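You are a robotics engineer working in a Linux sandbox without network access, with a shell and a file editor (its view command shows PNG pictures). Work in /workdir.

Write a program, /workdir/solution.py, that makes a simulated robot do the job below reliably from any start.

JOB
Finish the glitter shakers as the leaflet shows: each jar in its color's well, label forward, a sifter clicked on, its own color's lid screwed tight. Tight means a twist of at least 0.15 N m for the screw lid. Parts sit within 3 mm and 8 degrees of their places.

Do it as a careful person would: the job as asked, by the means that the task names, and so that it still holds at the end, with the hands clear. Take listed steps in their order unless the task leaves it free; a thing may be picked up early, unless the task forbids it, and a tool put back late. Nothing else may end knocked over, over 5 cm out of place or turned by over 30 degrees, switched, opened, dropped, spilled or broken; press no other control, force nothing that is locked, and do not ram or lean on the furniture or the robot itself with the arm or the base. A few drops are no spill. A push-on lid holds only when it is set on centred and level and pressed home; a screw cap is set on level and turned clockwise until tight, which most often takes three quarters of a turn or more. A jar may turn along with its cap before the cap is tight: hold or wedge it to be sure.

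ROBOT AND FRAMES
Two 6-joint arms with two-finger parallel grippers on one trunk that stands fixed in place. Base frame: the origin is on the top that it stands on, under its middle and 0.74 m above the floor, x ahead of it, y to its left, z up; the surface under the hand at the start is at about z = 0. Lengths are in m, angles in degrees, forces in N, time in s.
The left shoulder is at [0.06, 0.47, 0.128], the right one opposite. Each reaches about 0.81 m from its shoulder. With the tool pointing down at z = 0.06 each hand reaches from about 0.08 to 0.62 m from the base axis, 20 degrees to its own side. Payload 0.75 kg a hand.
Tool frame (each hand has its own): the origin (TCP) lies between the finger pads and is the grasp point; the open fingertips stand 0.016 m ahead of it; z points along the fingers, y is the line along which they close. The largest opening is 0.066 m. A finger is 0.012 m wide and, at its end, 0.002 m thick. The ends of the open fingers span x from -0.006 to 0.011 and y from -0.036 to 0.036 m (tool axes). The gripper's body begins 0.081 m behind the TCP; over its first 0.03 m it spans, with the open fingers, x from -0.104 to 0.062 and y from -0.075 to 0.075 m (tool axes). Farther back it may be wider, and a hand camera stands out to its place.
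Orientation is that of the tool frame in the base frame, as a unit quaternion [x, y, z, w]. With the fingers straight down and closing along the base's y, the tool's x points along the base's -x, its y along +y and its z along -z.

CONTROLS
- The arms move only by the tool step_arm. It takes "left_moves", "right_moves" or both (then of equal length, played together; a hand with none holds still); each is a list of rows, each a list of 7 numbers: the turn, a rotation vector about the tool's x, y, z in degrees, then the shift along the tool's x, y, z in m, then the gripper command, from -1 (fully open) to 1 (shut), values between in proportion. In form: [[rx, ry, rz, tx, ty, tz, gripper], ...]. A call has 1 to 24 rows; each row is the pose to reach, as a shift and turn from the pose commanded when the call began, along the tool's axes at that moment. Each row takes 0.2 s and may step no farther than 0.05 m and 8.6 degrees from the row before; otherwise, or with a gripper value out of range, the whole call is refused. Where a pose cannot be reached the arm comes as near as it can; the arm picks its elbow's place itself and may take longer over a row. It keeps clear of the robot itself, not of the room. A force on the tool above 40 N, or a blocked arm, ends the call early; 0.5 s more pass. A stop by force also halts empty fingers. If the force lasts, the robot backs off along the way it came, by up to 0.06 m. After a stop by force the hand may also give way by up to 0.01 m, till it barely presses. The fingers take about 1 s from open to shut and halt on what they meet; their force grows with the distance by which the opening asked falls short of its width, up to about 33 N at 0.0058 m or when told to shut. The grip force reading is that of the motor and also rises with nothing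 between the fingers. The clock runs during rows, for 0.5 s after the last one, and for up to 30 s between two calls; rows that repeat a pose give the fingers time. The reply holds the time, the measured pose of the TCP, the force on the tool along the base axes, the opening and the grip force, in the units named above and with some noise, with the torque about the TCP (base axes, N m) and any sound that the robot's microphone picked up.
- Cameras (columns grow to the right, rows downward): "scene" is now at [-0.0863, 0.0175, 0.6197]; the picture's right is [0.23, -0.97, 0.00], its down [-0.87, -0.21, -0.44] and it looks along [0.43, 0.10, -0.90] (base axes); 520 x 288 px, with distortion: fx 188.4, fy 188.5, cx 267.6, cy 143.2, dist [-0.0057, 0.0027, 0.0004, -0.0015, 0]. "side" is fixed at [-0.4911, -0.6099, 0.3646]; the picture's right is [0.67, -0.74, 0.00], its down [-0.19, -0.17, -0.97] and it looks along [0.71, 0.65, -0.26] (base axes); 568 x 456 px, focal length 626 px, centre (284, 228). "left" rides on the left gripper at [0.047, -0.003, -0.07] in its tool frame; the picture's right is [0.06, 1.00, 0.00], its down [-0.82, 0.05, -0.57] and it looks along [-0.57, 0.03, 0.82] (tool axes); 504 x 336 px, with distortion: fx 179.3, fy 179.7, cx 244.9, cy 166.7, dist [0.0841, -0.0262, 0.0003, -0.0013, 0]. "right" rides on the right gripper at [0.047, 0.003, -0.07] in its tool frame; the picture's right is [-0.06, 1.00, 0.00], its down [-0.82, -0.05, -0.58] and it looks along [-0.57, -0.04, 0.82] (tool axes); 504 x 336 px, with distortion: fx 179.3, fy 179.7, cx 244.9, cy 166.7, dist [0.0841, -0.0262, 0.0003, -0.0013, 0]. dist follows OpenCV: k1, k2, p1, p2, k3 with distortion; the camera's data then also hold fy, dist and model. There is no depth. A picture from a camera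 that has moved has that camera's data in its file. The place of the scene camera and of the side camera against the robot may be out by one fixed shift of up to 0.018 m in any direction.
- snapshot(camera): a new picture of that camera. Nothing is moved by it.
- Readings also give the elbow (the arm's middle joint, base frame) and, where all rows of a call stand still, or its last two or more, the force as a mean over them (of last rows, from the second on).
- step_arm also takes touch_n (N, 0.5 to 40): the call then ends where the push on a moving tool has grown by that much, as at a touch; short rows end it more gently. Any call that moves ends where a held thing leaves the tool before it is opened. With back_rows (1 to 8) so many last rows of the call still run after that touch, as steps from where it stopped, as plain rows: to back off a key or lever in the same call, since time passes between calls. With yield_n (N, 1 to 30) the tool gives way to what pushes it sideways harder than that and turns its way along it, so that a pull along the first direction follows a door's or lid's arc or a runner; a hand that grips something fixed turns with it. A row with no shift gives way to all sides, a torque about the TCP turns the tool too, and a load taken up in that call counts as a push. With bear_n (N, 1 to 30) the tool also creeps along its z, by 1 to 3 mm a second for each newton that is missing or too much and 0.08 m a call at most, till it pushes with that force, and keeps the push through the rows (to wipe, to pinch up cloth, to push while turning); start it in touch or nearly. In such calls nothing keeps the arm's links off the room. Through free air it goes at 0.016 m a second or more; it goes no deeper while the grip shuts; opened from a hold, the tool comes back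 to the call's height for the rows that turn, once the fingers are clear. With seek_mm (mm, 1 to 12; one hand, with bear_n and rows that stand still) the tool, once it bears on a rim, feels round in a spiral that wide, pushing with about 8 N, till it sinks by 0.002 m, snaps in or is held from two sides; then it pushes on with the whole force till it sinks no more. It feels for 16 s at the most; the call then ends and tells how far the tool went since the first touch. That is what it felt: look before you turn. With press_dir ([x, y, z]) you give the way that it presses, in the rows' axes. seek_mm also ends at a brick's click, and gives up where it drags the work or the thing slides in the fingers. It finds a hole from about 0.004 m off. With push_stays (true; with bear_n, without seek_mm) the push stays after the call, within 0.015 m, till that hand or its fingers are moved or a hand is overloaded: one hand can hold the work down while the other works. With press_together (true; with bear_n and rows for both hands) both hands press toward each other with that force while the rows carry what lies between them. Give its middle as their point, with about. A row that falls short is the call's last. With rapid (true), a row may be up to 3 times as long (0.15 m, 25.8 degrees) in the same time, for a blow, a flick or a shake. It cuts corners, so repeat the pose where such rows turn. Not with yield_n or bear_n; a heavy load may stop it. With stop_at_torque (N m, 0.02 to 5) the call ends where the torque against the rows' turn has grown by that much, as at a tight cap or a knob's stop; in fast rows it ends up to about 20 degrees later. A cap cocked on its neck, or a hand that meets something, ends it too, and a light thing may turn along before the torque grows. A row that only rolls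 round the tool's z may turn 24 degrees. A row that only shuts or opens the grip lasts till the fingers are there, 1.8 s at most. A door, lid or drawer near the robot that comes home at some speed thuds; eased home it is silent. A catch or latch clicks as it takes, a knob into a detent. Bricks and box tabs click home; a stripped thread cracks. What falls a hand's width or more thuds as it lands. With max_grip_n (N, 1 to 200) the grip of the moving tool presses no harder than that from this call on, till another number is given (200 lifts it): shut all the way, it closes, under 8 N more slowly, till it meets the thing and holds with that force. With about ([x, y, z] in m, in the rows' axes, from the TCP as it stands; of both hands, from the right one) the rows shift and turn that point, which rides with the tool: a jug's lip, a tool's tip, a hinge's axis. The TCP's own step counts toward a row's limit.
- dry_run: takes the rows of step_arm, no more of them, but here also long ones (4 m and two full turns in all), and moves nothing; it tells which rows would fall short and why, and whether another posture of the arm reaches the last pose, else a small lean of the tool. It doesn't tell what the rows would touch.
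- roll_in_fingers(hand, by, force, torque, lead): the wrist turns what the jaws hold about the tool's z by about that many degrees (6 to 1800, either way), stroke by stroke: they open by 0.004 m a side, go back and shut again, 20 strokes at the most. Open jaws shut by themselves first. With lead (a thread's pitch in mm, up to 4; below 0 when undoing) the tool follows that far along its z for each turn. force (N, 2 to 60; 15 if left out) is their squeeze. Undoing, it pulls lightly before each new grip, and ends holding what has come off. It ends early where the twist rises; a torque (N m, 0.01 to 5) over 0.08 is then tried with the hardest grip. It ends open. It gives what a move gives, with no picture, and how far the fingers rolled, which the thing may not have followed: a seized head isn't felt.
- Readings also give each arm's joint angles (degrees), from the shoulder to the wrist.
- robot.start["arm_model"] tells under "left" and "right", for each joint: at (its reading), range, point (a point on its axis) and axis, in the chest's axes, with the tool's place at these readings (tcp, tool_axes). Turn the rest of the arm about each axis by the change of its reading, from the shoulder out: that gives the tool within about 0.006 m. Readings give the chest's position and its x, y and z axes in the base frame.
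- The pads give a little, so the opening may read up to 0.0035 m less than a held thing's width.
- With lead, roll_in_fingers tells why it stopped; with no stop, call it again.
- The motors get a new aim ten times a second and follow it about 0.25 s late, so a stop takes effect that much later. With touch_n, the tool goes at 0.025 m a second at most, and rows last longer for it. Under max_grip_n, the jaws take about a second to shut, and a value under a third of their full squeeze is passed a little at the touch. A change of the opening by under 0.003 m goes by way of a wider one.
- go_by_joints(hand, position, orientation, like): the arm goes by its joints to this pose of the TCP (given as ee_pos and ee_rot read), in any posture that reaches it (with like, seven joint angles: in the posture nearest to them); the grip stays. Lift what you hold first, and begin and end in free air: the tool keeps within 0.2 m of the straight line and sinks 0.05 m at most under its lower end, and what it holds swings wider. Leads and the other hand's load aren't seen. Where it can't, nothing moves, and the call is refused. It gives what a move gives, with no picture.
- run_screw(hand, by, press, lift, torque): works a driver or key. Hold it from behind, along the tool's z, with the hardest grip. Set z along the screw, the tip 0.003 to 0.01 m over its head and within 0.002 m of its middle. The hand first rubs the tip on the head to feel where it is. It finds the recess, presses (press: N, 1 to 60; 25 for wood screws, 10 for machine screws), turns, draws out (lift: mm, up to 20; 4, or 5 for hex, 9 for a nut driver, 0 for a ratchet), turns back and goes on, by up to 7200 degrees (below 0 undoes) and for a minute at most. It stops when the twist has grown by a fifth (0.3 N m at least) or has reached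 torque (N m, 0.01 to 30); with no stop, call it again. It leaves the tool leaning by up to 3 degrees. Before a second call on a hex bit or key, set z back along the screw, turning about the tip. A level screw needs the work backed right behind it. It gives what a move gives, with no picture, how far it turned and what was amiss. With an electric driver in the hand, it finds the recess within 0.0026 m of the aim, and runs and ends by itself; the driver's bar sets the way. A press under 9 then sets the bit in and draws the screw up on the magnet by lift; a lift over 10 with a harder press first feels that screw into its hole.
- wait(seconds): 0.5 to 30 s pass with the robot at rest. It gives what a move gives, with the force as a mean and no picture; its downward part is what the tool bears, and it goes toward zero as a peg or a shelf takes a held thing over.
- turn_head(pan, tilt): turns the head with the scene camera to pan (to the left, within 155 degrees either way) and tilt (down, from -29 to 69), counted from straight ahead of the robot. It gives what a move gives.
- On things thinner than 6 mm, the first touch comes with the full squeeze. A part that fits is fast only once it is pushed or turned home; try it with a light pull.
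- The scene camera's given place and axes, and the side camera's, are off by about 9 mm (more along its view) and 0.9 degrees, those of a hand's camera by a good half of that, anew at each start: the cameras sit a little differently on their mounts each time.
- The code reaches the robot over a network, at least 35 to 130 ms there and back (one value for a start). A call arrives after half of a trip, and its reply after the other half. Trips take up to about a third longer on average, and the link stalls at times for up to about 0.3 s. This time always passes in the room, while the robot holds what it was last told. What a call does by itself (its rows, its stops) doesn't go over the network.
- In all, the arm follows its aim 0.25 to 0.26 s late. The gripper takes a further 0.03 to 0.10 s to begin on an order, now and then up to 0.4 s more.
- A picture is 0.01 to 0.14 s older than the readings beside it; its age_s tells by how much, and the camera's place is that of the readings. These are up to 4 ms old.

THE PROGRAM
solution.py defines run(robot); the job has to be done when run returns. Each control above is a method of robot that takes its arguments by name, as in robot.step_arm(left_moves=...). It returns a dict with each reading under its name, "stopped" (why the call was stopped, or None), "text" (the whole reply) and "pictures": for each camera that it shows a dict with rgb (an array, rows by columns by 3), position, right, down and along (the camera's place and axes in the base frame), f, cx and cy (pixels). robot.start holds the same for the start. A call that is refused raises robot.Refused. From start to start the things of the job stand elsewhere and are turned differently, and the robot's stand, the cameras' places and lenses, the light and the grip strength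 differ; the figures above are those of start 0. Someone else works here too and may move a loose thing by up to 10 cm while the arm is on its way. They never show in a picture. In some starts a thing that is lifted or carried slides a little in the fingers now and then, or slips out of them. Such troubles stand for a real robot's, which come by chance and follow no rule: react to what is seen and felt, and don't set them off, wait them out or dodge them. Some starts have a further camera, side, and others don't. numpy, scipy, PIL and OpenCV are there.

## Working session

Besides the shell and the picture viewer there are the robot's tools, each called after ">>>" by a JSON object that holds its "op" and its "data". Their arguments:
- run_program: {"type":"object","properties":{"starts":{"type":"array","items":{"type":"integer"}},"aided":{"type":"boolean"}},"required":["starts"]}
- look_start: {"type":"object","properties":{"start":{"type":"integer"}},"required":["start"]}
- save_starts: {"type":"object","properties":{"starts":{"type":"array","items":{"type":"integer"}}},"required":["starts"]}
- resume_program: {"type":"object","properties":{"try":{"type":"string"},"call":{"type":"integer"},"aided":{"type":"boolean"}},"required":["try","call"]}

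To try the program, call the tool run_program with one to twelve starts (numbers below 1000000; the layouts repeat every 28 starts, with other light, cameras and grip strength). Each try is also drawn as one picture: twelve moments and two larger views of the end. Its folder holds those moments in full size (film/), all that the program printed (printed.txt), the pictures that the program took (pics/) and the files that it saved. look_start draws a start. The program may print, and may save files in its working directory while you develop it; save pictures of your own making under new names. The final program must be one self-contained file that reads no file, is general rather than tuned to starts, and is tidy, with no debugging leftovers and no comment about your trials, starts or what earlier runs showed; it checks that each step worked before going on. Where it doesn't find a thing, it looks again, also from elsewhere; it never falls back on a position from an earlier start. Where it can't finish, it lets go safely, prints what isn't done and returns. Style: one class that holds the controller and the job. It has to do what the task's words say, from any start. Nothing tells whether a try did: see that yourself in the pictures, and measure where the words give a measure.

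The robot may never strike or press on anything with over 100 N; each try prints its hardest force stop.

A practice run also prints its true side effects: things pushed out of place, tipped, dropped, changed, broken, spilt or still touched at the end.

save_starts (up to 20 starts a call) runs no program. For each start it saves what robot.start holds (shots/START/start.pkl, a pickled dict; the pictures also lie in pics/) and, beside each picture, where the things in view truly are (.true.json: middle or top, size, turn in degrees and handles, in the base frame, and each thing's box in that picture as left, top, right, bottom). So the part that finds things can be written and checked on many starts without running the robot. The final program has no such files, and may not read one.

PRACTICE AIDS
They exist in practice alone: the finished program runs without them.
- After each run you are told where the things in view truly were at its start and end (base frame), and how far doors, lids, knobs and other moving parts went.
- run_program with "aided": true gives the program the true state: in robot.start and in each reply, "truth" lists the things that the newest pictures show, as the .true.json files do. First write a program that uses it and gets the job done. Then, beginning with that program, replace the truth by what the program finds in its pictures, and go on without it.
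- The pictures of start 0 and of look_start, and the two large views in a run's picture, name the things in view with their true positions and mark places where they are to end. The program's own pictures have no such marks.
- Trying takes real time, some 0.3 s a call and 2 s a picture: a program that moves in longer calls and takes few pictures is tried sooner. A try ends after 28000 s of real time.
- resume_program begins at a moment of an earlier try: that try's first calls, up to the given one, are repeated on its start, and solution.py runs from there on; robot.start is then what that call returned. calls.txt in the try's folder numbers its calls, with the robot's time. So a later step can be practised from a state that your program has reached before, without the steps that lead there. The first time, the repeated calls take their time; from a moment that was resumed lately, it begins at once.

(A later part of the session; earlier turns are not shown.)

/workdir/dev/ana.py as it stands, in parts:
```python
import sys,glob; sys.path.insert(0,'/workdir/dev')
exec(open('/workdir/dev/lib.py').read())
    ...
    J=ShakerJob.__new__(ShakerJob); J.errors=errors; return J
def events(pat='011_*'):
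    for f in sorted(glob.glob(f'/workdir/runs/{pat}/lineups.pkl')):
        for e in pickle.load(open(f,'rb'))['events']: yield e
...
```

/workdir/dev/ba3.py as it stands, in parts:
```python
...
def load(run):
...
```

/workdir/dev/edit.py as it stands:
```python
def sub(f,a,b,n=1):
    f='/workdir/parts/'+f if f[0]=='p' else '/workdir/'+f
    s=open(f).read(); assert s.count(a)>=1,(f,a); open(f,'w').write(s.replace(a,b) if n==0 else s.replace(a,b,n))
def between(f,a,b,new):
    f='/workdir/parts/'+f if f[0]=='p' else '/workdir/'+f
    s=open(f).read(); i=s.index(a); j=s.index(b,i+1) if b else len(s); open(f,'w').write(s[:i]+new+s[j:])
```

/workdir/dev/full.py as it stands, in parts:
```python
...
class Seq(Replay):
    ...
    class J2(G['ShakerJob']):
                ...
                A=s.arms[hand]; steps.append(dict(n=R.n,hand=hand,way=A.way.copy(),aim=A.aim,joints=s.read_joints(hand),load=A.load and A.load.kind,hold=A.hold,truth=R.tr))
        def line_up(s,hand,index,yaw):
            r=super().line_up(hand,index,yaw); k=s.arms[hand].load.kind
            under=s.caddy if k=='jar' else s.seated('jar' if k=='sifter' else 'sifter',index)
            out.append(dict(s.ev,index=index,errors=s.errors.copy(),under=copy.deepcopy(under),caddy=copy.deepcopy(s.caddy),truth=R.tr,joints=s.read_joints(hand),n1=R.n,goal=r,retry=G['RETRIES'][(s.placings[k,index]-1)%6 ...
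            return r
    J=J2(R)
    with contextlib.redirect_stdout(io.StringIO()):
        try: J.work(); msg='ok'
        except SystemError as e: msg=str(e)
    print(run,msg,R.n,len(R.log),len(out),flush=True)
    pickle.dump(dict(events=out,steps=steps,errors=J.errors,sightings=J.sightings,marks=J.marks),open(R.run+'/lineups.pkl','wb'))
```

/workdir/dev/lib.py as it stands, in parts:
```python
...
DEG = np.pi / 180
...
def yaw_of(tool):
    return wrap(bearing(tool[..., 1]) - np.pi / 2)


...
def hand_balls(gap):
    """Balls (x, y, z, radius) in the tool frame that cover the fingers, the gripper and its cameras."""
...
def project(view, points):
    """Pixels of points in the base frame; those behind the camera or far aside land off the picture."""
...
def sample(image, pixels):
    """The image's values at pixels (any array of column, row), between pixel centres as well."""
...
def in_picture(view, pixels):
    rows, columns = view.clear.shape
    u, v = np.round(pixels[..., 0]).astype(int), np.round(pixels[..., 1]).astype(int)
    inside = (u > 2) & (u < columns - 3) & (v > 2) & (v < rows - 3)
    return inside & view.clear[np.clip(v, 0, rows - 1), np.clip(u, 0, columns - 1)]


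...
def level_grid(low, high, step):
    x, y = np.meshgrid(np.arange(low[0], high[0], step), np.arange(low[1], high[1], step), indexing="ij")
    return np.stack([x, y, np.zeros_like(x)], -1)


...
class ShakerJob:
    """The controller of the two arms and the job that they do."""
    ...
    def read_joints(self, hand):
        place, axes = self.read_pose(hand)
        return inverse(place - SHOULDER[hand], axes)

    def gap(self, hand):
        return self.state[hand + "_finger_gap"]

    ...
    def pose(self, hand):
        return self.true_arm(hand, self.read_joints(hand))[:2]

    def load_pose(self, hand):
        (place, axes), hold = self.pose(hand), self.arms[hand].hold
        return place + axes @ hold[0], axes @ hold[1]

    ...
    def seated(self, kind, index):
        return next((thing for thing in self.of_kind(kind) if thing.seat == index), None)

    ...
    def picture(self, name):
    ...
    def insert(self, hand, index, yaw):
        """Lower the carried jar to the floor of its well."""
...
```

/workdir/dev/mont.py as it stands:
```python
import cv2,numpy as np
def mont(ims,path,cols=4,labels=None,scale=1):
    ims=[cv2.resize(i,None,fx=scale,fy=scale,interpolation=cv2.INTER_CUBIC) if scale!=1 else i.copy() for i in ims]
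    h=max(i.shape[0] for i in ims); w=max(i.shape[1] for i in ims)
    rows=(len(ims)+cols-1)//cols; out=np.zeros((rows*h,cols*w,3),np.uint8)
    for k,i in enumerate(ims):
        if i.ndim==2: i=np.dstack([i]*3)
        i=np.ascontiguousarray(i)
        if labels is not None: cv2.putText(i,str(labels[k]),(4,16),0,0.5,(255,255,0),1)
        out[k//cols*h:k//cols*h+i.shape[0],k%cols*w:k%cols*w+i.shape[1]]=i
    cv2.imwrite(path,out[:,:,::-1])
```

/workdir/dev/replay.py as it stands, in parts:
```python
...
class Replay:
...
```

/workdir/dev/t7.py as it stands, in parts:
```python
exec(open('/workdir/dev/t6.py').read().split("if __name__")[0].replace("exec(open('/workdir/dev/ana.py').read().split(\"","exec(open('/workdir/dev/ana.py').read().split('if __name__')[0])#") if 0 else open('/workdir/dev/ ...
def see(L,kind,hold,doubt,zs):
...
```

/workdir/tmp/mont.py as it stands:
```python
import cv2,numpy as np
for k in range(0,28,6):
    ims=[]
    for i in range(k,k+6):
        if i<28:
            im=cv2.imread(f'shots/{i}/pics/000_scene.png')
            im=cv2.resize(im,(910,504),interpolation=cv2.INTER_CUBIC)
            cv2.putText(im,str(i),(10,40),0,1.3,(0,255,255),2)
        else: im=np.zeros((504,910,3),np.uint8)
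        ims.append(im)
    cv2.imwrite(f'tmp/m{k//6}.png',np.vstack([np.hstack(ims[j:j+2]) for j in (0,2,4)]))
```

```bash
cd /workdir && export OMP_NUM_THREADS=1; grep -n "TAKE\|#40[0-9]\|#41[0-9]" runs/013_start125/out.txt | tail -12 | cut -c1-150; ls runs/013_start125/film; python3 - <<'EOF'
import pickle,numpy as np
L=pickle.load(open('/workdir/runs/013_start125/log.pkl','rb'))['log']
for n in list(range(400,426))+list(range(441,456)):
    name,k,r=L[n]
    if isinstance(r,str): print(n+1,name,r); continue
    if name!='wait': print(n+1,name,r.get('right_ee_pos'),r.get('right_wrist_force'),r.get('right_joint angles'),r.get('right_elbow'),(r.get('stopped') or '')[30:60])
EOF
```

```text
42:#237 310s TAKE jargr left for 2 gap 58 h 54.0 pitch 0 [162.7  -29.55  -1.33]
53:#293 373s TAKE sif left for 1 gap 54 h 2.5 pitch 0 [239.7   17.88  -1.01]
66:#335 417s TAKE sif right for 0 gap 54 h 2.5 pitch 0 [ 304.87 -192.42    3.46]
74:#365 456s TAKE sif left for 2 gap 54 h 2.5 pitch 0 [195.   0.   0.]
87:#401 505s TAKE sif right for 0 gap 54 h 2.5 pitch 12 [ 582.51 -221.98    0.14]
88:   #405 stopped: stopped in row 24 (right hand): the force on the tool passed its limit at 60 N (the readings are from after the stop); the command
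90:#405 518s TROUBLE the right arm was stopped: stopped in row 24 (right hand): the force on the tool passed its limit at 60 N (the readings are from 
91:   #411 stopped: stopped in row 6 (right hand): the arm was blocked (hand on something outside); the commanded pose is now the measured one
93:#411 525s TROUBLE the right arm was stopped: stopped in row 6 (right hand): the arm was blocked (hand on something outside); the commanded pose is 
94:   #417 stopped: stopped in row 6 (right hand): the arm was blocked (hand on something outside); the commanded pose is now the measured one
96:#417 532s TROUBLE the right arm was stopped: stopped in row 6 (right hand): the arm was blocked (hand on something outside); the commanded pose is 
103:#441 563s TAKE sif right for 0 gap 54 h 2.5 pitch 12 [ 582.25 -219.33    0.07]
00_0s.png
01_27s.png
02_56s.png
03_84s.png
04_107s.png
05_149s.png
06_194s.png
07_244s.png
08_306s.png
09_381s.png
10_498s.png
11_595s.png
401 step_arm [0.1619, -0.7521, 0.2489] [1.0, -0.8, 0.7] [-69.2, -12.0, 0.0, 99.2, -1.4, 91.5, 1.7] [0.059, -0.4661, 0.4341] 
402 step_arm [0.1615, -0.7522, 0.249] [-0.2, 0.2, -1.0] [-69.1, -12.0, 0.0, 99.2, -1.6, 91.5, 1.8] [0.059, -0.4661, 0.4341] 
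403 step_arm [0.1617, -0.7524, 0.2492] [0.0, 0.0, 0.0] [-69.1, -12.0, 0.0, 99.1, -1.7, 91.6, 1.8] [0.059, -0.4661, 0.4341] 
404 step_arm [0.1617, -0.7524, 0.2493] [-0.5, -0.2, -0.6] [-69.1, -12.0, 0.0, 99.1, -1.7, 91.6, 1.8] [0.059, -0.4661, 0.4341] 
405 step_arm [0.5646, -0.4798, 0.1034] [-4.4, -0.5, 6.2] [-3.5, 35.6, 0.0, 61.3, 6.1, 87.9, 59.2] [0.2831, -0.4841, 0.3371] : the force on the tool passed
407 go_by_joints [0.5646, -0.4796, 0.1033] [-2.7, 0.3, -1.1] [-3.5, 35.5, 0.0, 61.4, 6.1, 87.8, 59.5] [0.2821, -0.484, 0.338] 
408 step_arm [0.5646, -0.4796, 0.1034] [-3.4, 0.6, -1.2] [-3.5, 35.5, 0.0, 61.4, 6.1, 87.8, 59.5] [0.2821, -0.484, 0.338] 
409 step_arm [0.5636, -0.4795, 0.1234] [0.8, 0.1, -2.2] [-3.5, 34.9, 0.0, 58.7, 6.1, 91.1, 60.0] [0.28, -0.483, 0.34] 
410 step_arm [0.5638, -0.4796, 0.1261] [-0.3, 0.4, -2.3] [-3.5, 34.8, 0.0, 58.3, 6.1, 91.6, 60.0] [0.28, -0.483, 0.34] 
411 step_arm [0.5477, -0.492, 0.1297] [-4.0, 0.3, -0.2] [-3.8, 34.3, 0.0, 58.6, 2.9, 95.7, 51.4] [0.2779, -0.484, 0.342]  the arm was blocked (hand on 
413 go_by_joints [0.5481, -0.4918, 0.13] [-1.3, -0.5, -0.9] [-3.8, 34.4, 0.0, 58.4, 2.9, 95.7, 51.4] [0.2779, -0.484, 0.342] 
414 step_arm [0.5481, -0.4918, 0.1301] [-0.3, -0.3, -0.5] [-3.8, 34.4, 0.0, 58.4, 2.9, 95.7, 51.4] [0.2779, -0.484, 0.342] 
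415 step_arm [0.5483, -0.4915, 0.1495] [-0.3, 0.4, -1.0] [-3.8, 34.1, 0.0, 55.2, 3.1, 99.0, 52.1] [0.2771, -0.4842, 0.3431] 
416 step_arm [0.5481, -0.4912, 0.1504] [0.4, -1.1, -1.3] [-3.8, 34.0, 0.0, 55.2, 3.1, 99.1, 52.1] [0.2771, -0.4842, 0.3431] 
417 step_arm [0.5325, -0.5084, 0.1527] [-5.3, 0.4, -1.0] [-4.3, 32.2, 0.0, 58.0, -0.9, 100.3, 42.2] [0.2701, -0.4859, 0.3499]  the arm was blocked (hand on 
419 go_by_joints [0.5333, -0.5084, 0.154] [1.4, 0.2, 0.2] [-4.3, 32.3, 0.0, 57.7, -0.8, 100.3, 42.2] [0.2701, -0.4859, 0.3499] 
420 step_arm [0.5333, -0.5084, 0.154] [2.1, -0.7, -0.8] [-4.3, 32.3, 0.0, 57.7, -0.8, 100.3, 42.2] [0.2701, -0.4859, 0.3499] 
421 step_arm [0.5329, -0.5082, 0.1732] [-5.1, 0.3, -1.8] [-4.3, 32.3, 0.0, 53.9, -0.8, 104.1, 42.2] [0.2701, -0.4859, 0.3499] 
422 step_arm [0.533, -0.5082, 0.1734] [-5.3, -0.4, -1.8] [-4.3, 32.3, 0.0, 53.8, -0.8, 104.2, 42.2] [0.2701, -0.4859, 0.3499] 
423 step_arm [0.5222, -0.5299, 0.1792] [-5.7, 3.4, 0.0] [-4.1, 25.7, 0.0, 63.5, -7.6, 96.2, -2.2] [0.244, -0.4831, 0.3719]  the force on the tool passed 
425 go_by_joints [0.5212, -0.5358, 0.1792] [-1.8, 0.0, -0.4] [-4.8, 25.7, 0.0, 63.5, -7.7, 96.1, -1.0] [0.243, -0.486, 0.372] 
426 step_arm [0.5212, -0.5358, 0.1793] [-0.3, -0.4, -0.2] [-4.8, 25.7, 0.0, 63.5, -7.7, 96.1, -1.0] [0.243, -0.486, 0.372] 
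442 step_arm [0.5051, -0.4637, 0.1855] [-2.4, -0.1, -0.8] [1.3, 16.5, 0.0, 76.1, -1.1, 86.5, 92.0] [0.202, -0.4671, 0.3989] 
443 step_arm [0.5677, -0.3341, 0.1082] [-4.1, -1.7, 4.8] [12.8, 36.5, 0.0, 58.6, 6.0, 84.9, 86.1] [0.281, -0.4201, 0.3341]  the force on the tool passed 
445 go_by_joints [0.5677, -0.3344, 0.1082] [-3.8, -0.9, -1.1] [12.7, 36.5, 0.0, 58.7, 6.0, 84.8, 85.9] [0.281, -0.4201, 0.3341] 
446 step_arm [0.5677, -0.3344, 0.1083] [-2.6, -0.9, -1.2] [12.7, 36.5, 0.0, 58.7, 6.0, 84.8, 85.9] [0.281, -0.4201, 0.3341] 
447 step_arm [0.5663, -0.3339, 0.1267] [0.6, 0.4, -2.5] [12.7, 35.8, 0.0, 56.4, 6.1, 87.7, 86.4] [0.2779, -0.4212, 0.3369] 
448 step_arm [0.5671, -0.334, 0.1307] [-1.1, -0.4, -2.4] [12.7, 35.8, 0.0, 55.6, 6.1, 88.3, 86.4] [0.2779, -0.4212, 0.3369] 
449 step_arm [0.5531, -0.3429, 0.135] [2.4, 0.3, 0.6] [13.0, 36.2, 0.0, 54.1, 3.9, 94.4, 67.3] [0.2787, -0.4189, 0.335]  the arm was blocked (hand on 
451 go_by_joints [0.5528, -0.343, 0.1349] [-3.4, -0.4, -1.7] [13.0, 36.1, 0.0, 54.2, 3.9, 94.4, 67.3] [0.2789, -0.42, 0.3351] 
452 step_arm [0.5528, -0.343, 0.1351] [-2.6, 0.7, -1.2] [13.0, 36.1, 0.0, 54.2, 3.9, 94.4, 67.3] [0.2789, -0.42, 0.3351] 
453 step_arm [0.5528, -0.3417, 0.1535] [-7.7, -1.3, -2.0] [13.0, 36.8, 0.0, 49.6, 4.2, 98.7, 68.2] [0.2811, -0.4189, 0.3329] 
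454 step_arm [0.553, -0.3415, 0.154] [-7.9, -1.5, -2.4] [13.0, 36.8, 0.0, 49.4, 4.2, 98.8, 68.3] [0.2821, -0.419, 0.3333] 
455 step_arm [0.5431, -0.3528, 0.1545] [-4.0, -1.4, -1.3] [12.9, 36.0, 0.0, 50.8, 2.0, 100.9, 64.5] [0.2791, -0.42, 0.3361]  the arm was blocked (hand on 
```

View /workdir/runs/013_start125/film.png

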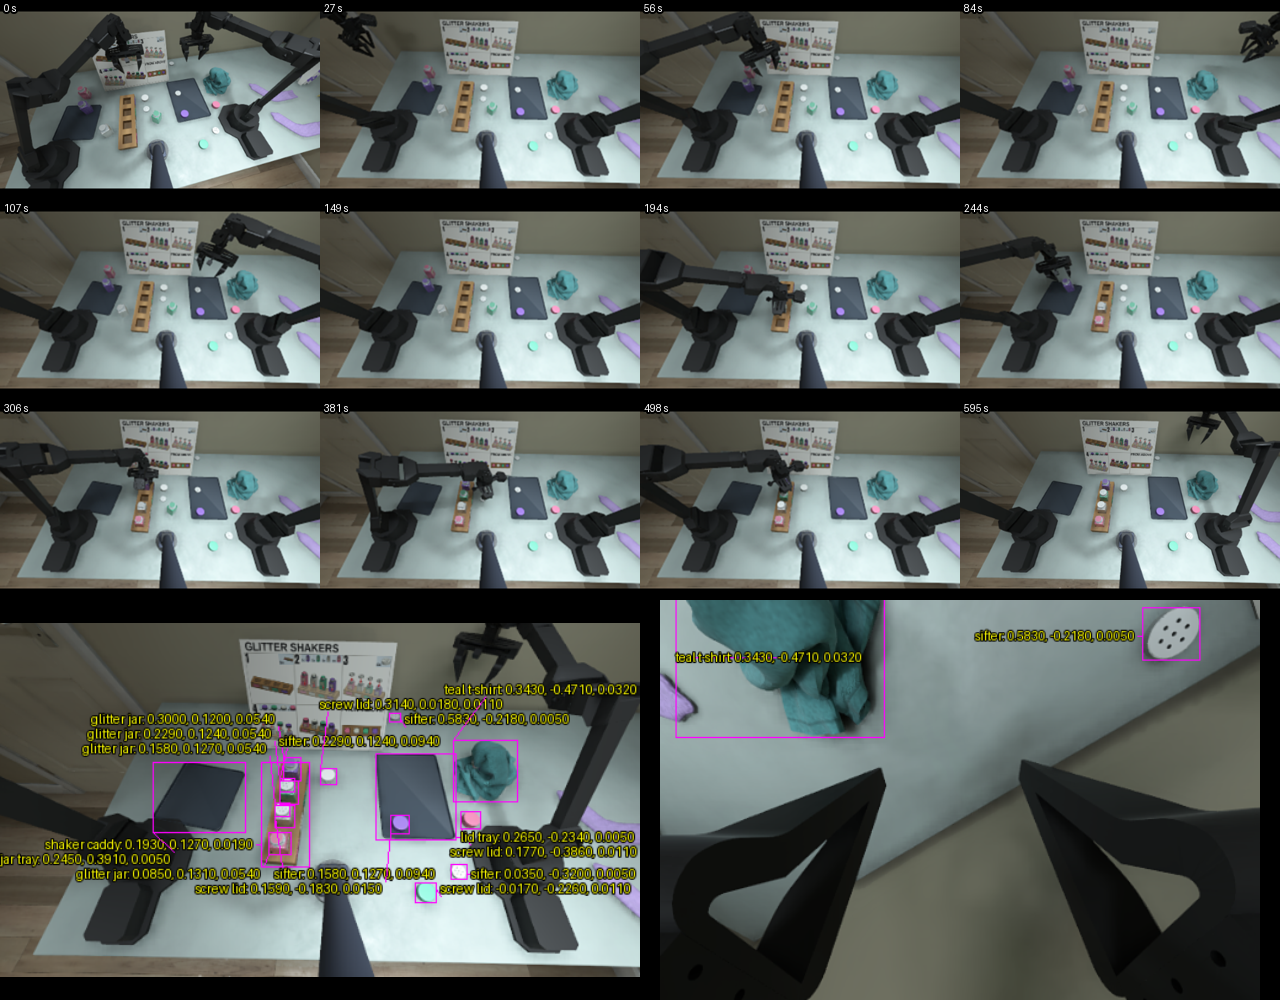

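```bash
cd /workdir && export OMP_NUM_THREADS=1; cat > dev/t9.py <<'EOF'
import sys; sys.path.insert(0,'/workdir/dev')
exec(open('/workdir/dev/lib.py').read())
from replay import *
from mont import mont
np.set_printoptions(precision=3,suppress=True,linewidth=200)
R=Replay('013_start125'); J=ShakerJob(R); J.errors=R.L['errors']
for n in (405,411,417,423,443,449,455,461,467):
    J.state=R.log[n-1][2]; p,a=J.pose('right'); b=hand_balls(J.gap('right')); x=(p+b[:,:3]@a.T)[:,0]+b[:,3]; k=x.argmax()
    print(n,'%.3f'%x.max(),b[k],a[0],'yaw %.0f'%(yaw_of(a)/DEG))
ims=[];lab=[]
for run in ('013_start125','013_start112','013_start118','013_start120','013_start124','013_start135'):
    R=Replay(run); J=ShakerJob(R); J.errors=R.L['errors']; n=min(R.files); R.n=n; v=J.picture('scene')
    g=level_grid([-0.2,-0.9],[0.95,0.9],0.003); im=sample(v.smooth,project(v,g))*in_picture(v,project(v,g))[...,None]
    im=np.ascontiguousarray(np.clip(im*1.2,0,255).astype(np.uint8)[::-1,::-1])
    for x in (0.6,0.7,0.8): im[int((0.95-x)/0.003),::6]=(255,0,0)
    for y in (-.6,0,.6): im[::6,int((0.9-y)/0.003)]=(255,0,0)
    ims.append(im); lab.append(run)
mont(ims,'/workdir/tmp/a.png',3,lab)
EOF
python3 dev/t9.py
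```

```text
405 0.648 [-0.018  0.057 -0.1    0.02 ] [-0.456  0.885 -0.093] yaw -62
411 0.644 [-0.085  0.01  -0.125  0.024] [-0.572  0.804 -0.161] yaw -54
417 0.642 [-0.085  0.01  -0.125  0.024] [-0.683  0.703 -0.198] yaw -45
423 0.641 [-0.085  0.01  -0.125  0.024] [-0.992  0.022 -0.122] yaw -1
443 0.649 [-0.018  0.057 -0.1    0.02 ] [-0.288  0.957 -0.046] yaw -73
449 0.646 [-0.085  0.01  -0.125  0.024] [-0.591  0.798 -0.116] yaw -53
455 0.644 [-0.085  0.01  -0.125  0.024] [-0.627  0.761 -0.163] yaw -50
461 0.643 [-0.085  0.01  -0.125  0.024] [-0.693  0.702 -0.167] yaw -45
467 0.641 [-0.085  0.01  -0.125  0.024] [-0.783  0.603 -0.153] yaw -38
```

View /workdir/tmp/a.png

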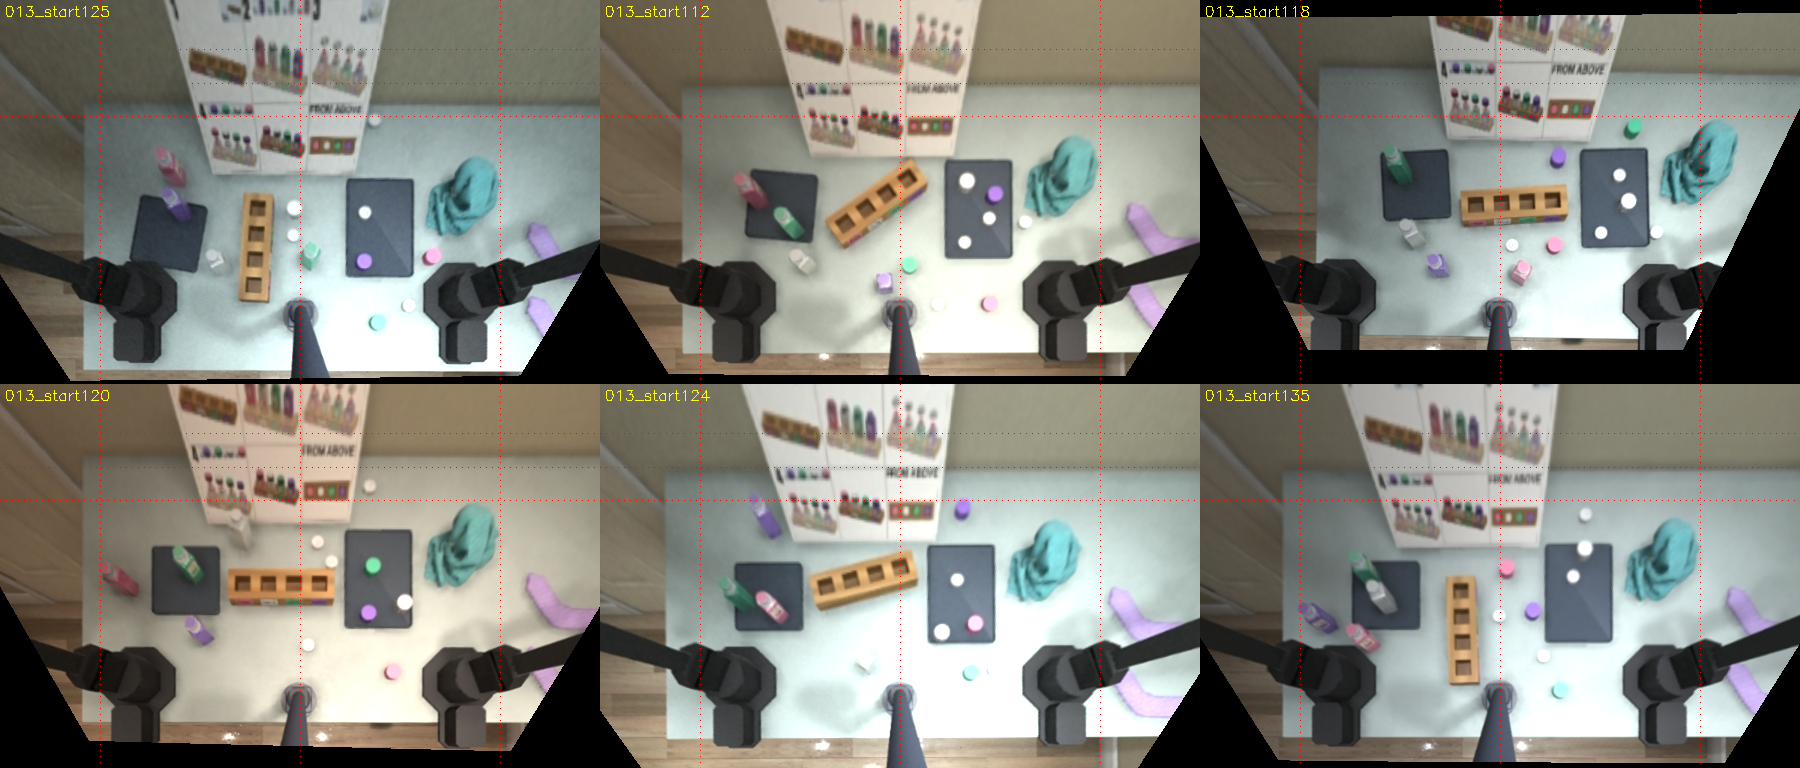

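```bash
cd /workdir && export OMP_NUM_THREADS=1; grep -v "roll\|lower\|shut\|TRUE\|load\|DELIV\|Trying" runs/013_start133/out.txt | awk 'NR==1 || /stock|TROUBLE|forget|TAKE lid|TAKE jar|Not in|LABEL/' | cut -c1-230; echo; tail -22 runs/013_start124/out.txt | grep -v "Trying\|locate" | cut -c1-200
```

```text
#85 125s survey [True, True] cad(203,107) tra(266,-188) tra(267,383) lea(522,96) jarpi(204,246) sif(191,-224) lidgr(250,-237) jarpu(256,436) sif(462,-250) sif(359,-30) sif(291,-35) jarwh(403,360) lidpu(162,-37) lidpi(99,-172) heap
#85 125s TAKE jarpi left for 0 gap 58 h 54.0 pitch 0 [203.71 246.5    0.58]
#133 192s TAKE jarwh left for 1 gap 58 h 54.0 pitch 0 [403.01 360.52   0.49]
#178 240s TAKE jarpu left for 3 gap 58 h 54.0 pitch 0 [255.99 436.29   5.23]
#328 427s   stock 25 sif(190,-225) lidgr(249,-237) sif(462,-250) sif(359,-29) sif(290,-35) lidpu(161,-37) lidpi(99,-172)
#405 556s   stock 24 sif(190,-225) lidgr(249,-237) sif(462,-250) sif(359,-29) sif(290,-35) lidpu(161,-37) lidpi(99,-172)
#484 690s   stock 25 sif(190,-225) lidgr(249,-237) sif(462,-250) sif(359,-29) sif(290,-35) lidpu(161,-37) lidpi(99,-172)
#545 790s TROUBLE the fingers met something on their way down to the sifter
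#565 828s   stock 4 sif(190,-225) lidgr(249,-237) sif(463,-251) sif(359,-29) lidpu(160,-37) lidpi(98,-172)
#756 1057s TAKE lidpu left for 3 gap 61 h 5.0 pitch 0 [160.43 -37.24  -0.06]
#834 1165s TAKE lidpi right for 0 gap 61 h 5.0 pitch 0 [  97.84 -172.17   -0.16]
#883 1224s TAKE lidpi left for 0 gap 61 h 5.0 pitch 0 [120. -15.   0.]
#998 1347s TROUBLE the lid keeps standing on the rim of its seat
#1015 1372s   stock 4 lidgr(249,-237) sif(359,-29)
#1027 1390s TAKE lidpi left for 0 gap 61 h 5.0 pitch 0 [120. -15.   0.]
#1071 1432s TAKE lidpi left for 0 gap 61 h 5.0 pitch 0 [120. -15.   0.]
#1248 1666s   stock 25 lidgr(249,-237) sif(359,-30)
#1327 1794s   stock 24 lidgr(249,-238) sif(359,-30)
#1409 1931s   stock 25 lidgr(249,-237) sif(359,-30) jargr(193,566)
Not in place: the green jar, the green jar's sifter, the white jar's lid, the green jar's lid.

   #969 stopped: stopped in row 3 (left hand): the torque grew by the amount asked; the commanded pose is now the measured one
#969 1349s   roll 57 got 1.1 z 101.7 T [-0.07  0.05 -0.03] F [-1.6  1.1  5.3] gap 41.6 STOP 
#972 1352s   TIGHT after 542 {'name': 'screw lid', 'centre': [0.321, 0.206, 0.091], 'size': [0.043, 0.043, 0.021], 'yaw': -69.0, 'tilt': 0, 'foot_top_z': [0.081, 0.102]} {'name': 'shaker caddy', 'cent
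#972 1352s TROUBLE no hand can get at the lid
#993 1418s   stock 4 lidpi(220,-219)
#993 1418s TROUBLE no hand can get at the lid
#1012 1476s   stock 4 lidpi(220,-219)
#1012 1476s TROUBLE no hand can get at the lid
#1032 1535s   stock 4 lidpi(220,-219)
#1032 1535s TROUBLE no hand can get at the lid
#1053 1596s   stock 4 lidpi(220,-219)
Not in place: the pink jar's lid.
```

```bash
cd /workdir && export OMP_NUM_THREADS=1; cat > /tmp/e3.py <<'EOF'
exec(open('dev/edit.py').read())
between('dev/full.py','        def line_up(s','    J=J2(R)','''        def line_up(s,hand,index,yaw):
            r=super().line_up(hand,index,yaw); k=s.arms[hand].load.kind
            under=s.caddy if k=='jar' else s.seated('jar' if k=='sifter' else 'sifter',index)
            s.ev=dict(s.ev,index=index,errors=s.errors.copy(),under=copy.deepcopy(under),caddy=copy.deepcopy(s.caddy),goal=r,retry=np.zeros(3)); s.fresh=True
            return r
        def lower(s,hand,place,axes,heights):
            if list(heights)==[-0.003] and s.fresh:
                s.fresh=False; out.append(dict(s.ev,truth=R.tr,joints=s.read_joints(hand),n1=R.n,load=s.load_pose(hand),way=s.arms[hand].way.copy(),aim=s.arms[hand].aim))
            return super().lower(hand,place,axes,heights)
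''')
sub('dev/ana.py',"def events(pat='011_*'):","def events(pat=os.environ.get('RUNS','013_*')):")
sub('dev/ana.py',"import sys,glob;","import sys,glob,os;")
EOF
python3 /tmp/e3.py; (python3 dev/full.py 013_start112 013_start118 013_start119 013_start120 013_start122 013_start123 > tmp/f1.txt 2>&1 & python3 dev/full.py 013_start124 013_start125 013_start127 013_start129 013_start133 013_start135 > tmp/f2.txt 2>&1; wait); cat tmp/f1.txt tmp/f2.txt
```

```text
Still running in the background as job /tmp/bash_jobs.1000/273fb9287f9d (pid 7026).
```

```bash
cd /workdir && export OMP_NUM_THREADS=1; cat tmp/f1.txt tmp/f2.txt | tr '\n' ';'; echo; python3 dev/ana.py > tmp/ana.txt; tail -12 tmp/ana.txt; grep -E "^(135|129|112) " tmp/ana.txt | cut -c1-140
```

```text
013_start112 ok 1207 1209 14;013_start118 ok 894 896 12;013_start119 ok 1388 1390 12;013_start120 ok 1177 1179 12;013_start122 ok 1046 1048 12;013_start123 ok 952 954 12;013_start124 ok 1053 1054 11;013_start125 end 467 467 6;013_start127 ok 1057 1059 12;013_start129 ok 1087 1089 12;013_start133 ok 1409 1410 9;013_start135 ok 1458 1460 14;
jar vision mean [ 0.7 -0.2 -0.2] sd [ 0.8  0.8  1.0]
jar motion mean [-0.2  0.3 -0.1] sd [ 0.9  1.3  0.8]
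jar ctl mean [-0.1 -0.0 67.7] sd [ 0.4  0.4  1.1]
jar tot mean [ 0.5  0.1 -0.3] sd [ 1.1  1.4  1.0]
sifter vision mean [ 0.3  0.4  0.4] sd [ 0.6  0.6  0.7]
sifter motion mean [-0.3  0.3 -0.1] sd [ 1.0  0.9  0.4]
sifter ctl mean [-0.1 -0.0 53.2] sd [ 0.5  0.4  0.8]
sifter tot mean [ 0.0  0.7  0.3] sd [ 1.0  1.0  0.7]
lid vision mean [ 0.2  0.0 -0.5] sd [ 0.5  0.6  0.5]
lid motion mean [-0.3  0.2 -0.1] sd [ 1.0  1.0  0.4]
lid ctl mean [  0.1   0.1  20.4] sd [ 0.3  0.4  0.8]
lid tot mean [-0.1  0.2 -0.6] sd [ 1.0  1.0  0.5]
112 111 l jar yaw  -54 target [-1.0 -2.6 -0.0] vision [ 1.2  1.2 -0.9] motion [-0.1 -2.2  0.4] ctl [ 0.2  0.2] tot [ 1.2 -1.0] load [ 0.3  1
112 158 l jar yaw  -54 target [-1.3 -2.5 -0.0] vision [ 2.5 -0.2  1.1] motion [ 0.1 -0.5 -0.5] ctl [-0.0  0.3] tot [ 2.6 -0.7] load [-0.2  1
112 207 l jar yaw  -54 target [-1.2 -2.0 -0.0] vision [ 1.3 -0.7  0.5] motion [ 0.5 -1.0 -0.3] ctl [ 0.4  0.6] tot [ 1.8 -1.7] load [-0.1  1
112 340 l jar yaw  -54 target [-1.2 -2.4 -0.0] vision [ 1.6 -1.1  0.3] motion [ 0.5 -0.7 -0.2] ctl [-1.0 -1.2] tot [ 2.2 -1.9] load [-0.8  1
112 421 r jar yaw  -55 target [ 0.2 -1.6 -0.0] vision [ 1.0 -1.0  0.0] motion [ 0.4 -0.2 -0.4] ctl [-0.2  0.2] tot [ 1.3 -1.2] load [-0.6  0
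112 508 r jar yaw  -54 target [ 0.2 -1.6 -0.0] vision [ 0.7 -1.3 -1.1] motion [ 1.0 -0.7  0.6] ctl [ 0.1  0.2] tot [ 1.7 -2.0] load [ 0.6  0
112 549 r sif yaw  150 target [-1.6  2.8  0.4] vision [ 0.9 -1.4  0.4] motion [-1.2 -0.1 -0.5] ctl [ 0.2 -0.8] tot [-0.3 -1.4] load [ 0.2  0
112 620 l sif yaw  -60 target [-0.8 -2.5  0.5] vision [ 0.7 -0.3 -0.5] motion [-0.1 -0.4  0.0] ctl [-0.1 -0.2] tot [ 0.6 -0.7] load [-1.0  1
112 686 l sif yaw  -60 target [-0.4 -3.3  0.6] vision [-0.4  0.7 -0.3] motion [ 0.7 -1.3 -0.4] ctl [ 0.2 -0.3] tot [ 0.3 -0.6] load [-0.2  1
112 773 l sif yaw  -60 target [-0.7 -3.7  0.1] vision [ 1.1  0.5  1.3] motion [ 0.0 -0.9 -0.1] ctl [ 0.3 -0.0] tot [ 1.1 -0.4] load [-0.9  1
112 820 l lid yaw  -60 target [-1.2 -2.5  0.2] vision [ 0.5 -0.9 -0.0] motion [ 0.7 -0.8  0.2] ctl [-0.1 -0.0] tot [ 1.1 -1.7] load [-0.2  1
112 907 r lid yaw  135 target [-0.4  1.8 -0.1] vision [-0.0 -0.6  0.2] motion [-1.3  0.7 -0.7] ctl [-0.2 -0.2] tot [-1.3  0.2] load [-0.2  0
112 1014 l lid yaw  -60 target [-0.7 -1.8 -0.1] vision [ 0.7 -0.5  0.3] motion [ 0.0 -1.2 -0.5] ctl [ 0.3  0.0] tot [ 0.7 -1.8] load [ 0.1  
112 1152 l lid yaw  -60 target [ 0.0 -2.3  0.6] vision [-0.3 -0.6 -1.5] motion [ 0.3 -0.9  0.3] ctl [-0.4  0.2] tot [ 0.0 -1.5] load [-0.1  
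129 115 r jar yaw   88 target [-1.3 -5.1 -0.1] vision [ 0.3  1.1 -1.0] motion [-0.1 -1.3 -0.6] ctl [-0.1 -0.0] tot [ 0.2 -0.2] load [ 2.2  0
129 150 l jar yaw  -92 target [-0.2  4.8 -0.1] vision [ 1.4 -0.6  0.1] motion [ 1.4 -0.5 -0.5] ctl [ 0.2  0.3] tot [ 2.8 -1.1] load [-1.2  0
129 198 l jar yaw   88 target [-0.5 -4.5 -0.0] vision [-0.4  0.9 -0.3] motion [ 0.4 -1.4 -0.6] ctl [ 1.0 -0.3] tot [-0.0 -0.5] load [-0.7  0
129 287 r jar yaw  -92 target [ 1.3  4.2 -0.1] vision [ 1.1  0.4  0.4] motion [ 0.0  0.6 -0.8] ctl [-0.2 -0.3] tot [ 1.2  1.0] load [ 1.9  0
129 321 r sif yaw   60 target [-3.1 -4.0 -0.0] vision [-0.1  0.0  0.9] motion [-0.8  0.8 -0.2] ctl [ 0.1 -0.4] tot [-1.0  0.9] load [-0.3  0
129 372 r sif yaw   60 target [-3.2 -4.5  0.1] vision [-0.7  0.9 -0.8] motion [-0.2 -0.3 -0.1] ctl [ 0.1 -0.1] tot [-0.9  0.6] load [ 1.2  0
129 419 r sif yaw   75 target [-2.4 -4.5 -0.0] vision [ 0.2  0.3 -1.1] motion [-1.6 -0.5  0.1] ctl [-1.1 -1.2] tot [-1.4 -0.2] load [ 1.0  0
129 603 l sif yaw  -60 target [-1.5  3.9  0.4] vision [-0.2  0.8  1.3] motion [ 1.6 -0.2 -1.0] ctl [ 0.3  0.5] tot [ 1.5  0.5] load [-2.1  0
129 665 r lid yaw   60 target [-3.4 -3.3  0.0] vision [-0.0 -0.1 -0.5] motion [-1.0  0.1 -0.2] ctl [-0.7  1.0] tot [-1.0 -0.0] load [ 1.1  0
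129 759 r lid yaw   60 target [-3.2 -3.3 -0.0] vision [-0.5  0.5 -1.6] motion [-1.6 -0.9 -0.1] ctl [ 0.7  0.0] tot [-2.1 -0.4] load [ 0.8  0
129 878 r lid yaw   61 target [-4.1 -3.9  0.1] vision [ 0.2  0.8 -0.7] motion [-1.3 -0.6  0.2] ctl [-0.6  0.8] tot [-1.1  0.2] load [ 0.7  0
129 1012 l lid yaw  -60 target [-2.1  3.8  0.2] vision [ 0.5  1.1  0.2] motion [ 1.9 -0.7 -0.4] ctl [-0.2 -0.2] tot [ 2.4  0.4] load [-1.4  
135 121 l jar yaw  -88 target [-0.1 -1.8  0.1] vision [-0.6 -0.5 -0.4] motion [ 0.6  2.3  0.2] ctl [ 0.1  0.2] tot [ 0.1  1.8] load [-0.1 -0
135 157 l jar yaw    2 target [ 1.6  0.2  0.1] vision [-0.0 -1.8 -0.5] motion [ 0.0  1.5 -0.1] ctl [-0.0  0.0] tot [-0.0 -0.3] load [-0.3 -0
135 232 l jar yaw    2 target [ 1.3  0.3  0.1] vision [ 0.9 -1.5 -0.1] motion [ 0.1  0.1  0.3] ctl [ 0.0 -0.4] tot [ 1.0 -1.3] load [-1.2 -0
135 319 l jar yaw    2 target [ 1.2  0.3  0.1] vision [ 0.4 -0.4 -0.1] motion [-1.0  0.7 -0.4] ctl [-0.3 -0.6] tot [-0.6  0.3] load [ 0.2 -0
135 360 l sif yaw  -60 target [-0.5 -2.4  0.4] vision [ 0.8  0.1  0.8] motion [ 0.4  2.7  0.2] ctl [-0.4 -0.1] tot [ 1.2  2.8] load [-0.5 -0
135 440 l sif yaw  -75 target [ 0.2 -2.1  0.0] vision [ 0.4  0.5  0.8] motion [ 0.3  1.6 -0.1] ctl [-0.2  0.1] tot [ 0.7  2.1] load [-1.9 -0
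135 556 l sif yaw  -75 target [-0.6 -1.7  0.3] vision [ 0.6  0.2  1.2] motion [ 1.4  2.1 -0.4] ctl [ 0.4  0.4] tot [ 1.9  2.3] load [-0.1 -0
135 642 l sif yaw  -60 target [-0.3 -3.1  0.1] vision [ 0.4  0.8  1.1] motion [ 0.0  1.8 -0.6] ctl [ 0.3  0.1] tot [ 0.4  2.6] load [-1.6 -0
135 749 l lid yaw  -75 target [-0.0 -1.8  0.5] vision [ 0.5  0.9  0.1] motion [-0.2  1.4 -0.6] ctl [ 0.2 -0.1] tot [ 0.2  2.3] load [ 0.1 -0
135 908 l lid yaw  -60 target [ 0.7 -1.4  0.6] vision [-0.2  0.0 -0.6] motion [ 0.5  1.5 -0.7] ctl [ 0.1 -0.2] tot [ 0.2  1.5] load [-0.1 -0
135 1036 l lid yaw  -60 target [ 0.3 -1.8  0.3] vision [-0.2  0.1 -0.5] motion [-0.0  1.8 -0.1] ctl [ 0.1  0.3] tot [-0.2  1.9] load [ 0.3 -
135 1212 l lid yaw  -45 target [ 0.5 -1.6  0.1] vision [-0.2  0.1 -0.3] motion [-0.0  1.3 -0.5] ctl [ 0.3 -0.0] tot [-0.3  1.4] load [-0.0 -
135 1289 l lid yaw  -60 target [ 0.1 -1.2  0.4] vision [ 0.7 -0.6 -0.1] motion [-0.7  2.4 -0.5] ctl [-0.1  0.5] tot [-0.0  1.8] load [ 1.2 -
135 1398 l lid yaw  -60 target [-0.5 -1.3  0.4] vision [ 0.3 -0.3 -0.6] motion [ 0.7  1.8  0.2] ctl [ 0.2  0.4] tot [ 1.0  1.4] load [-1.0 -
```

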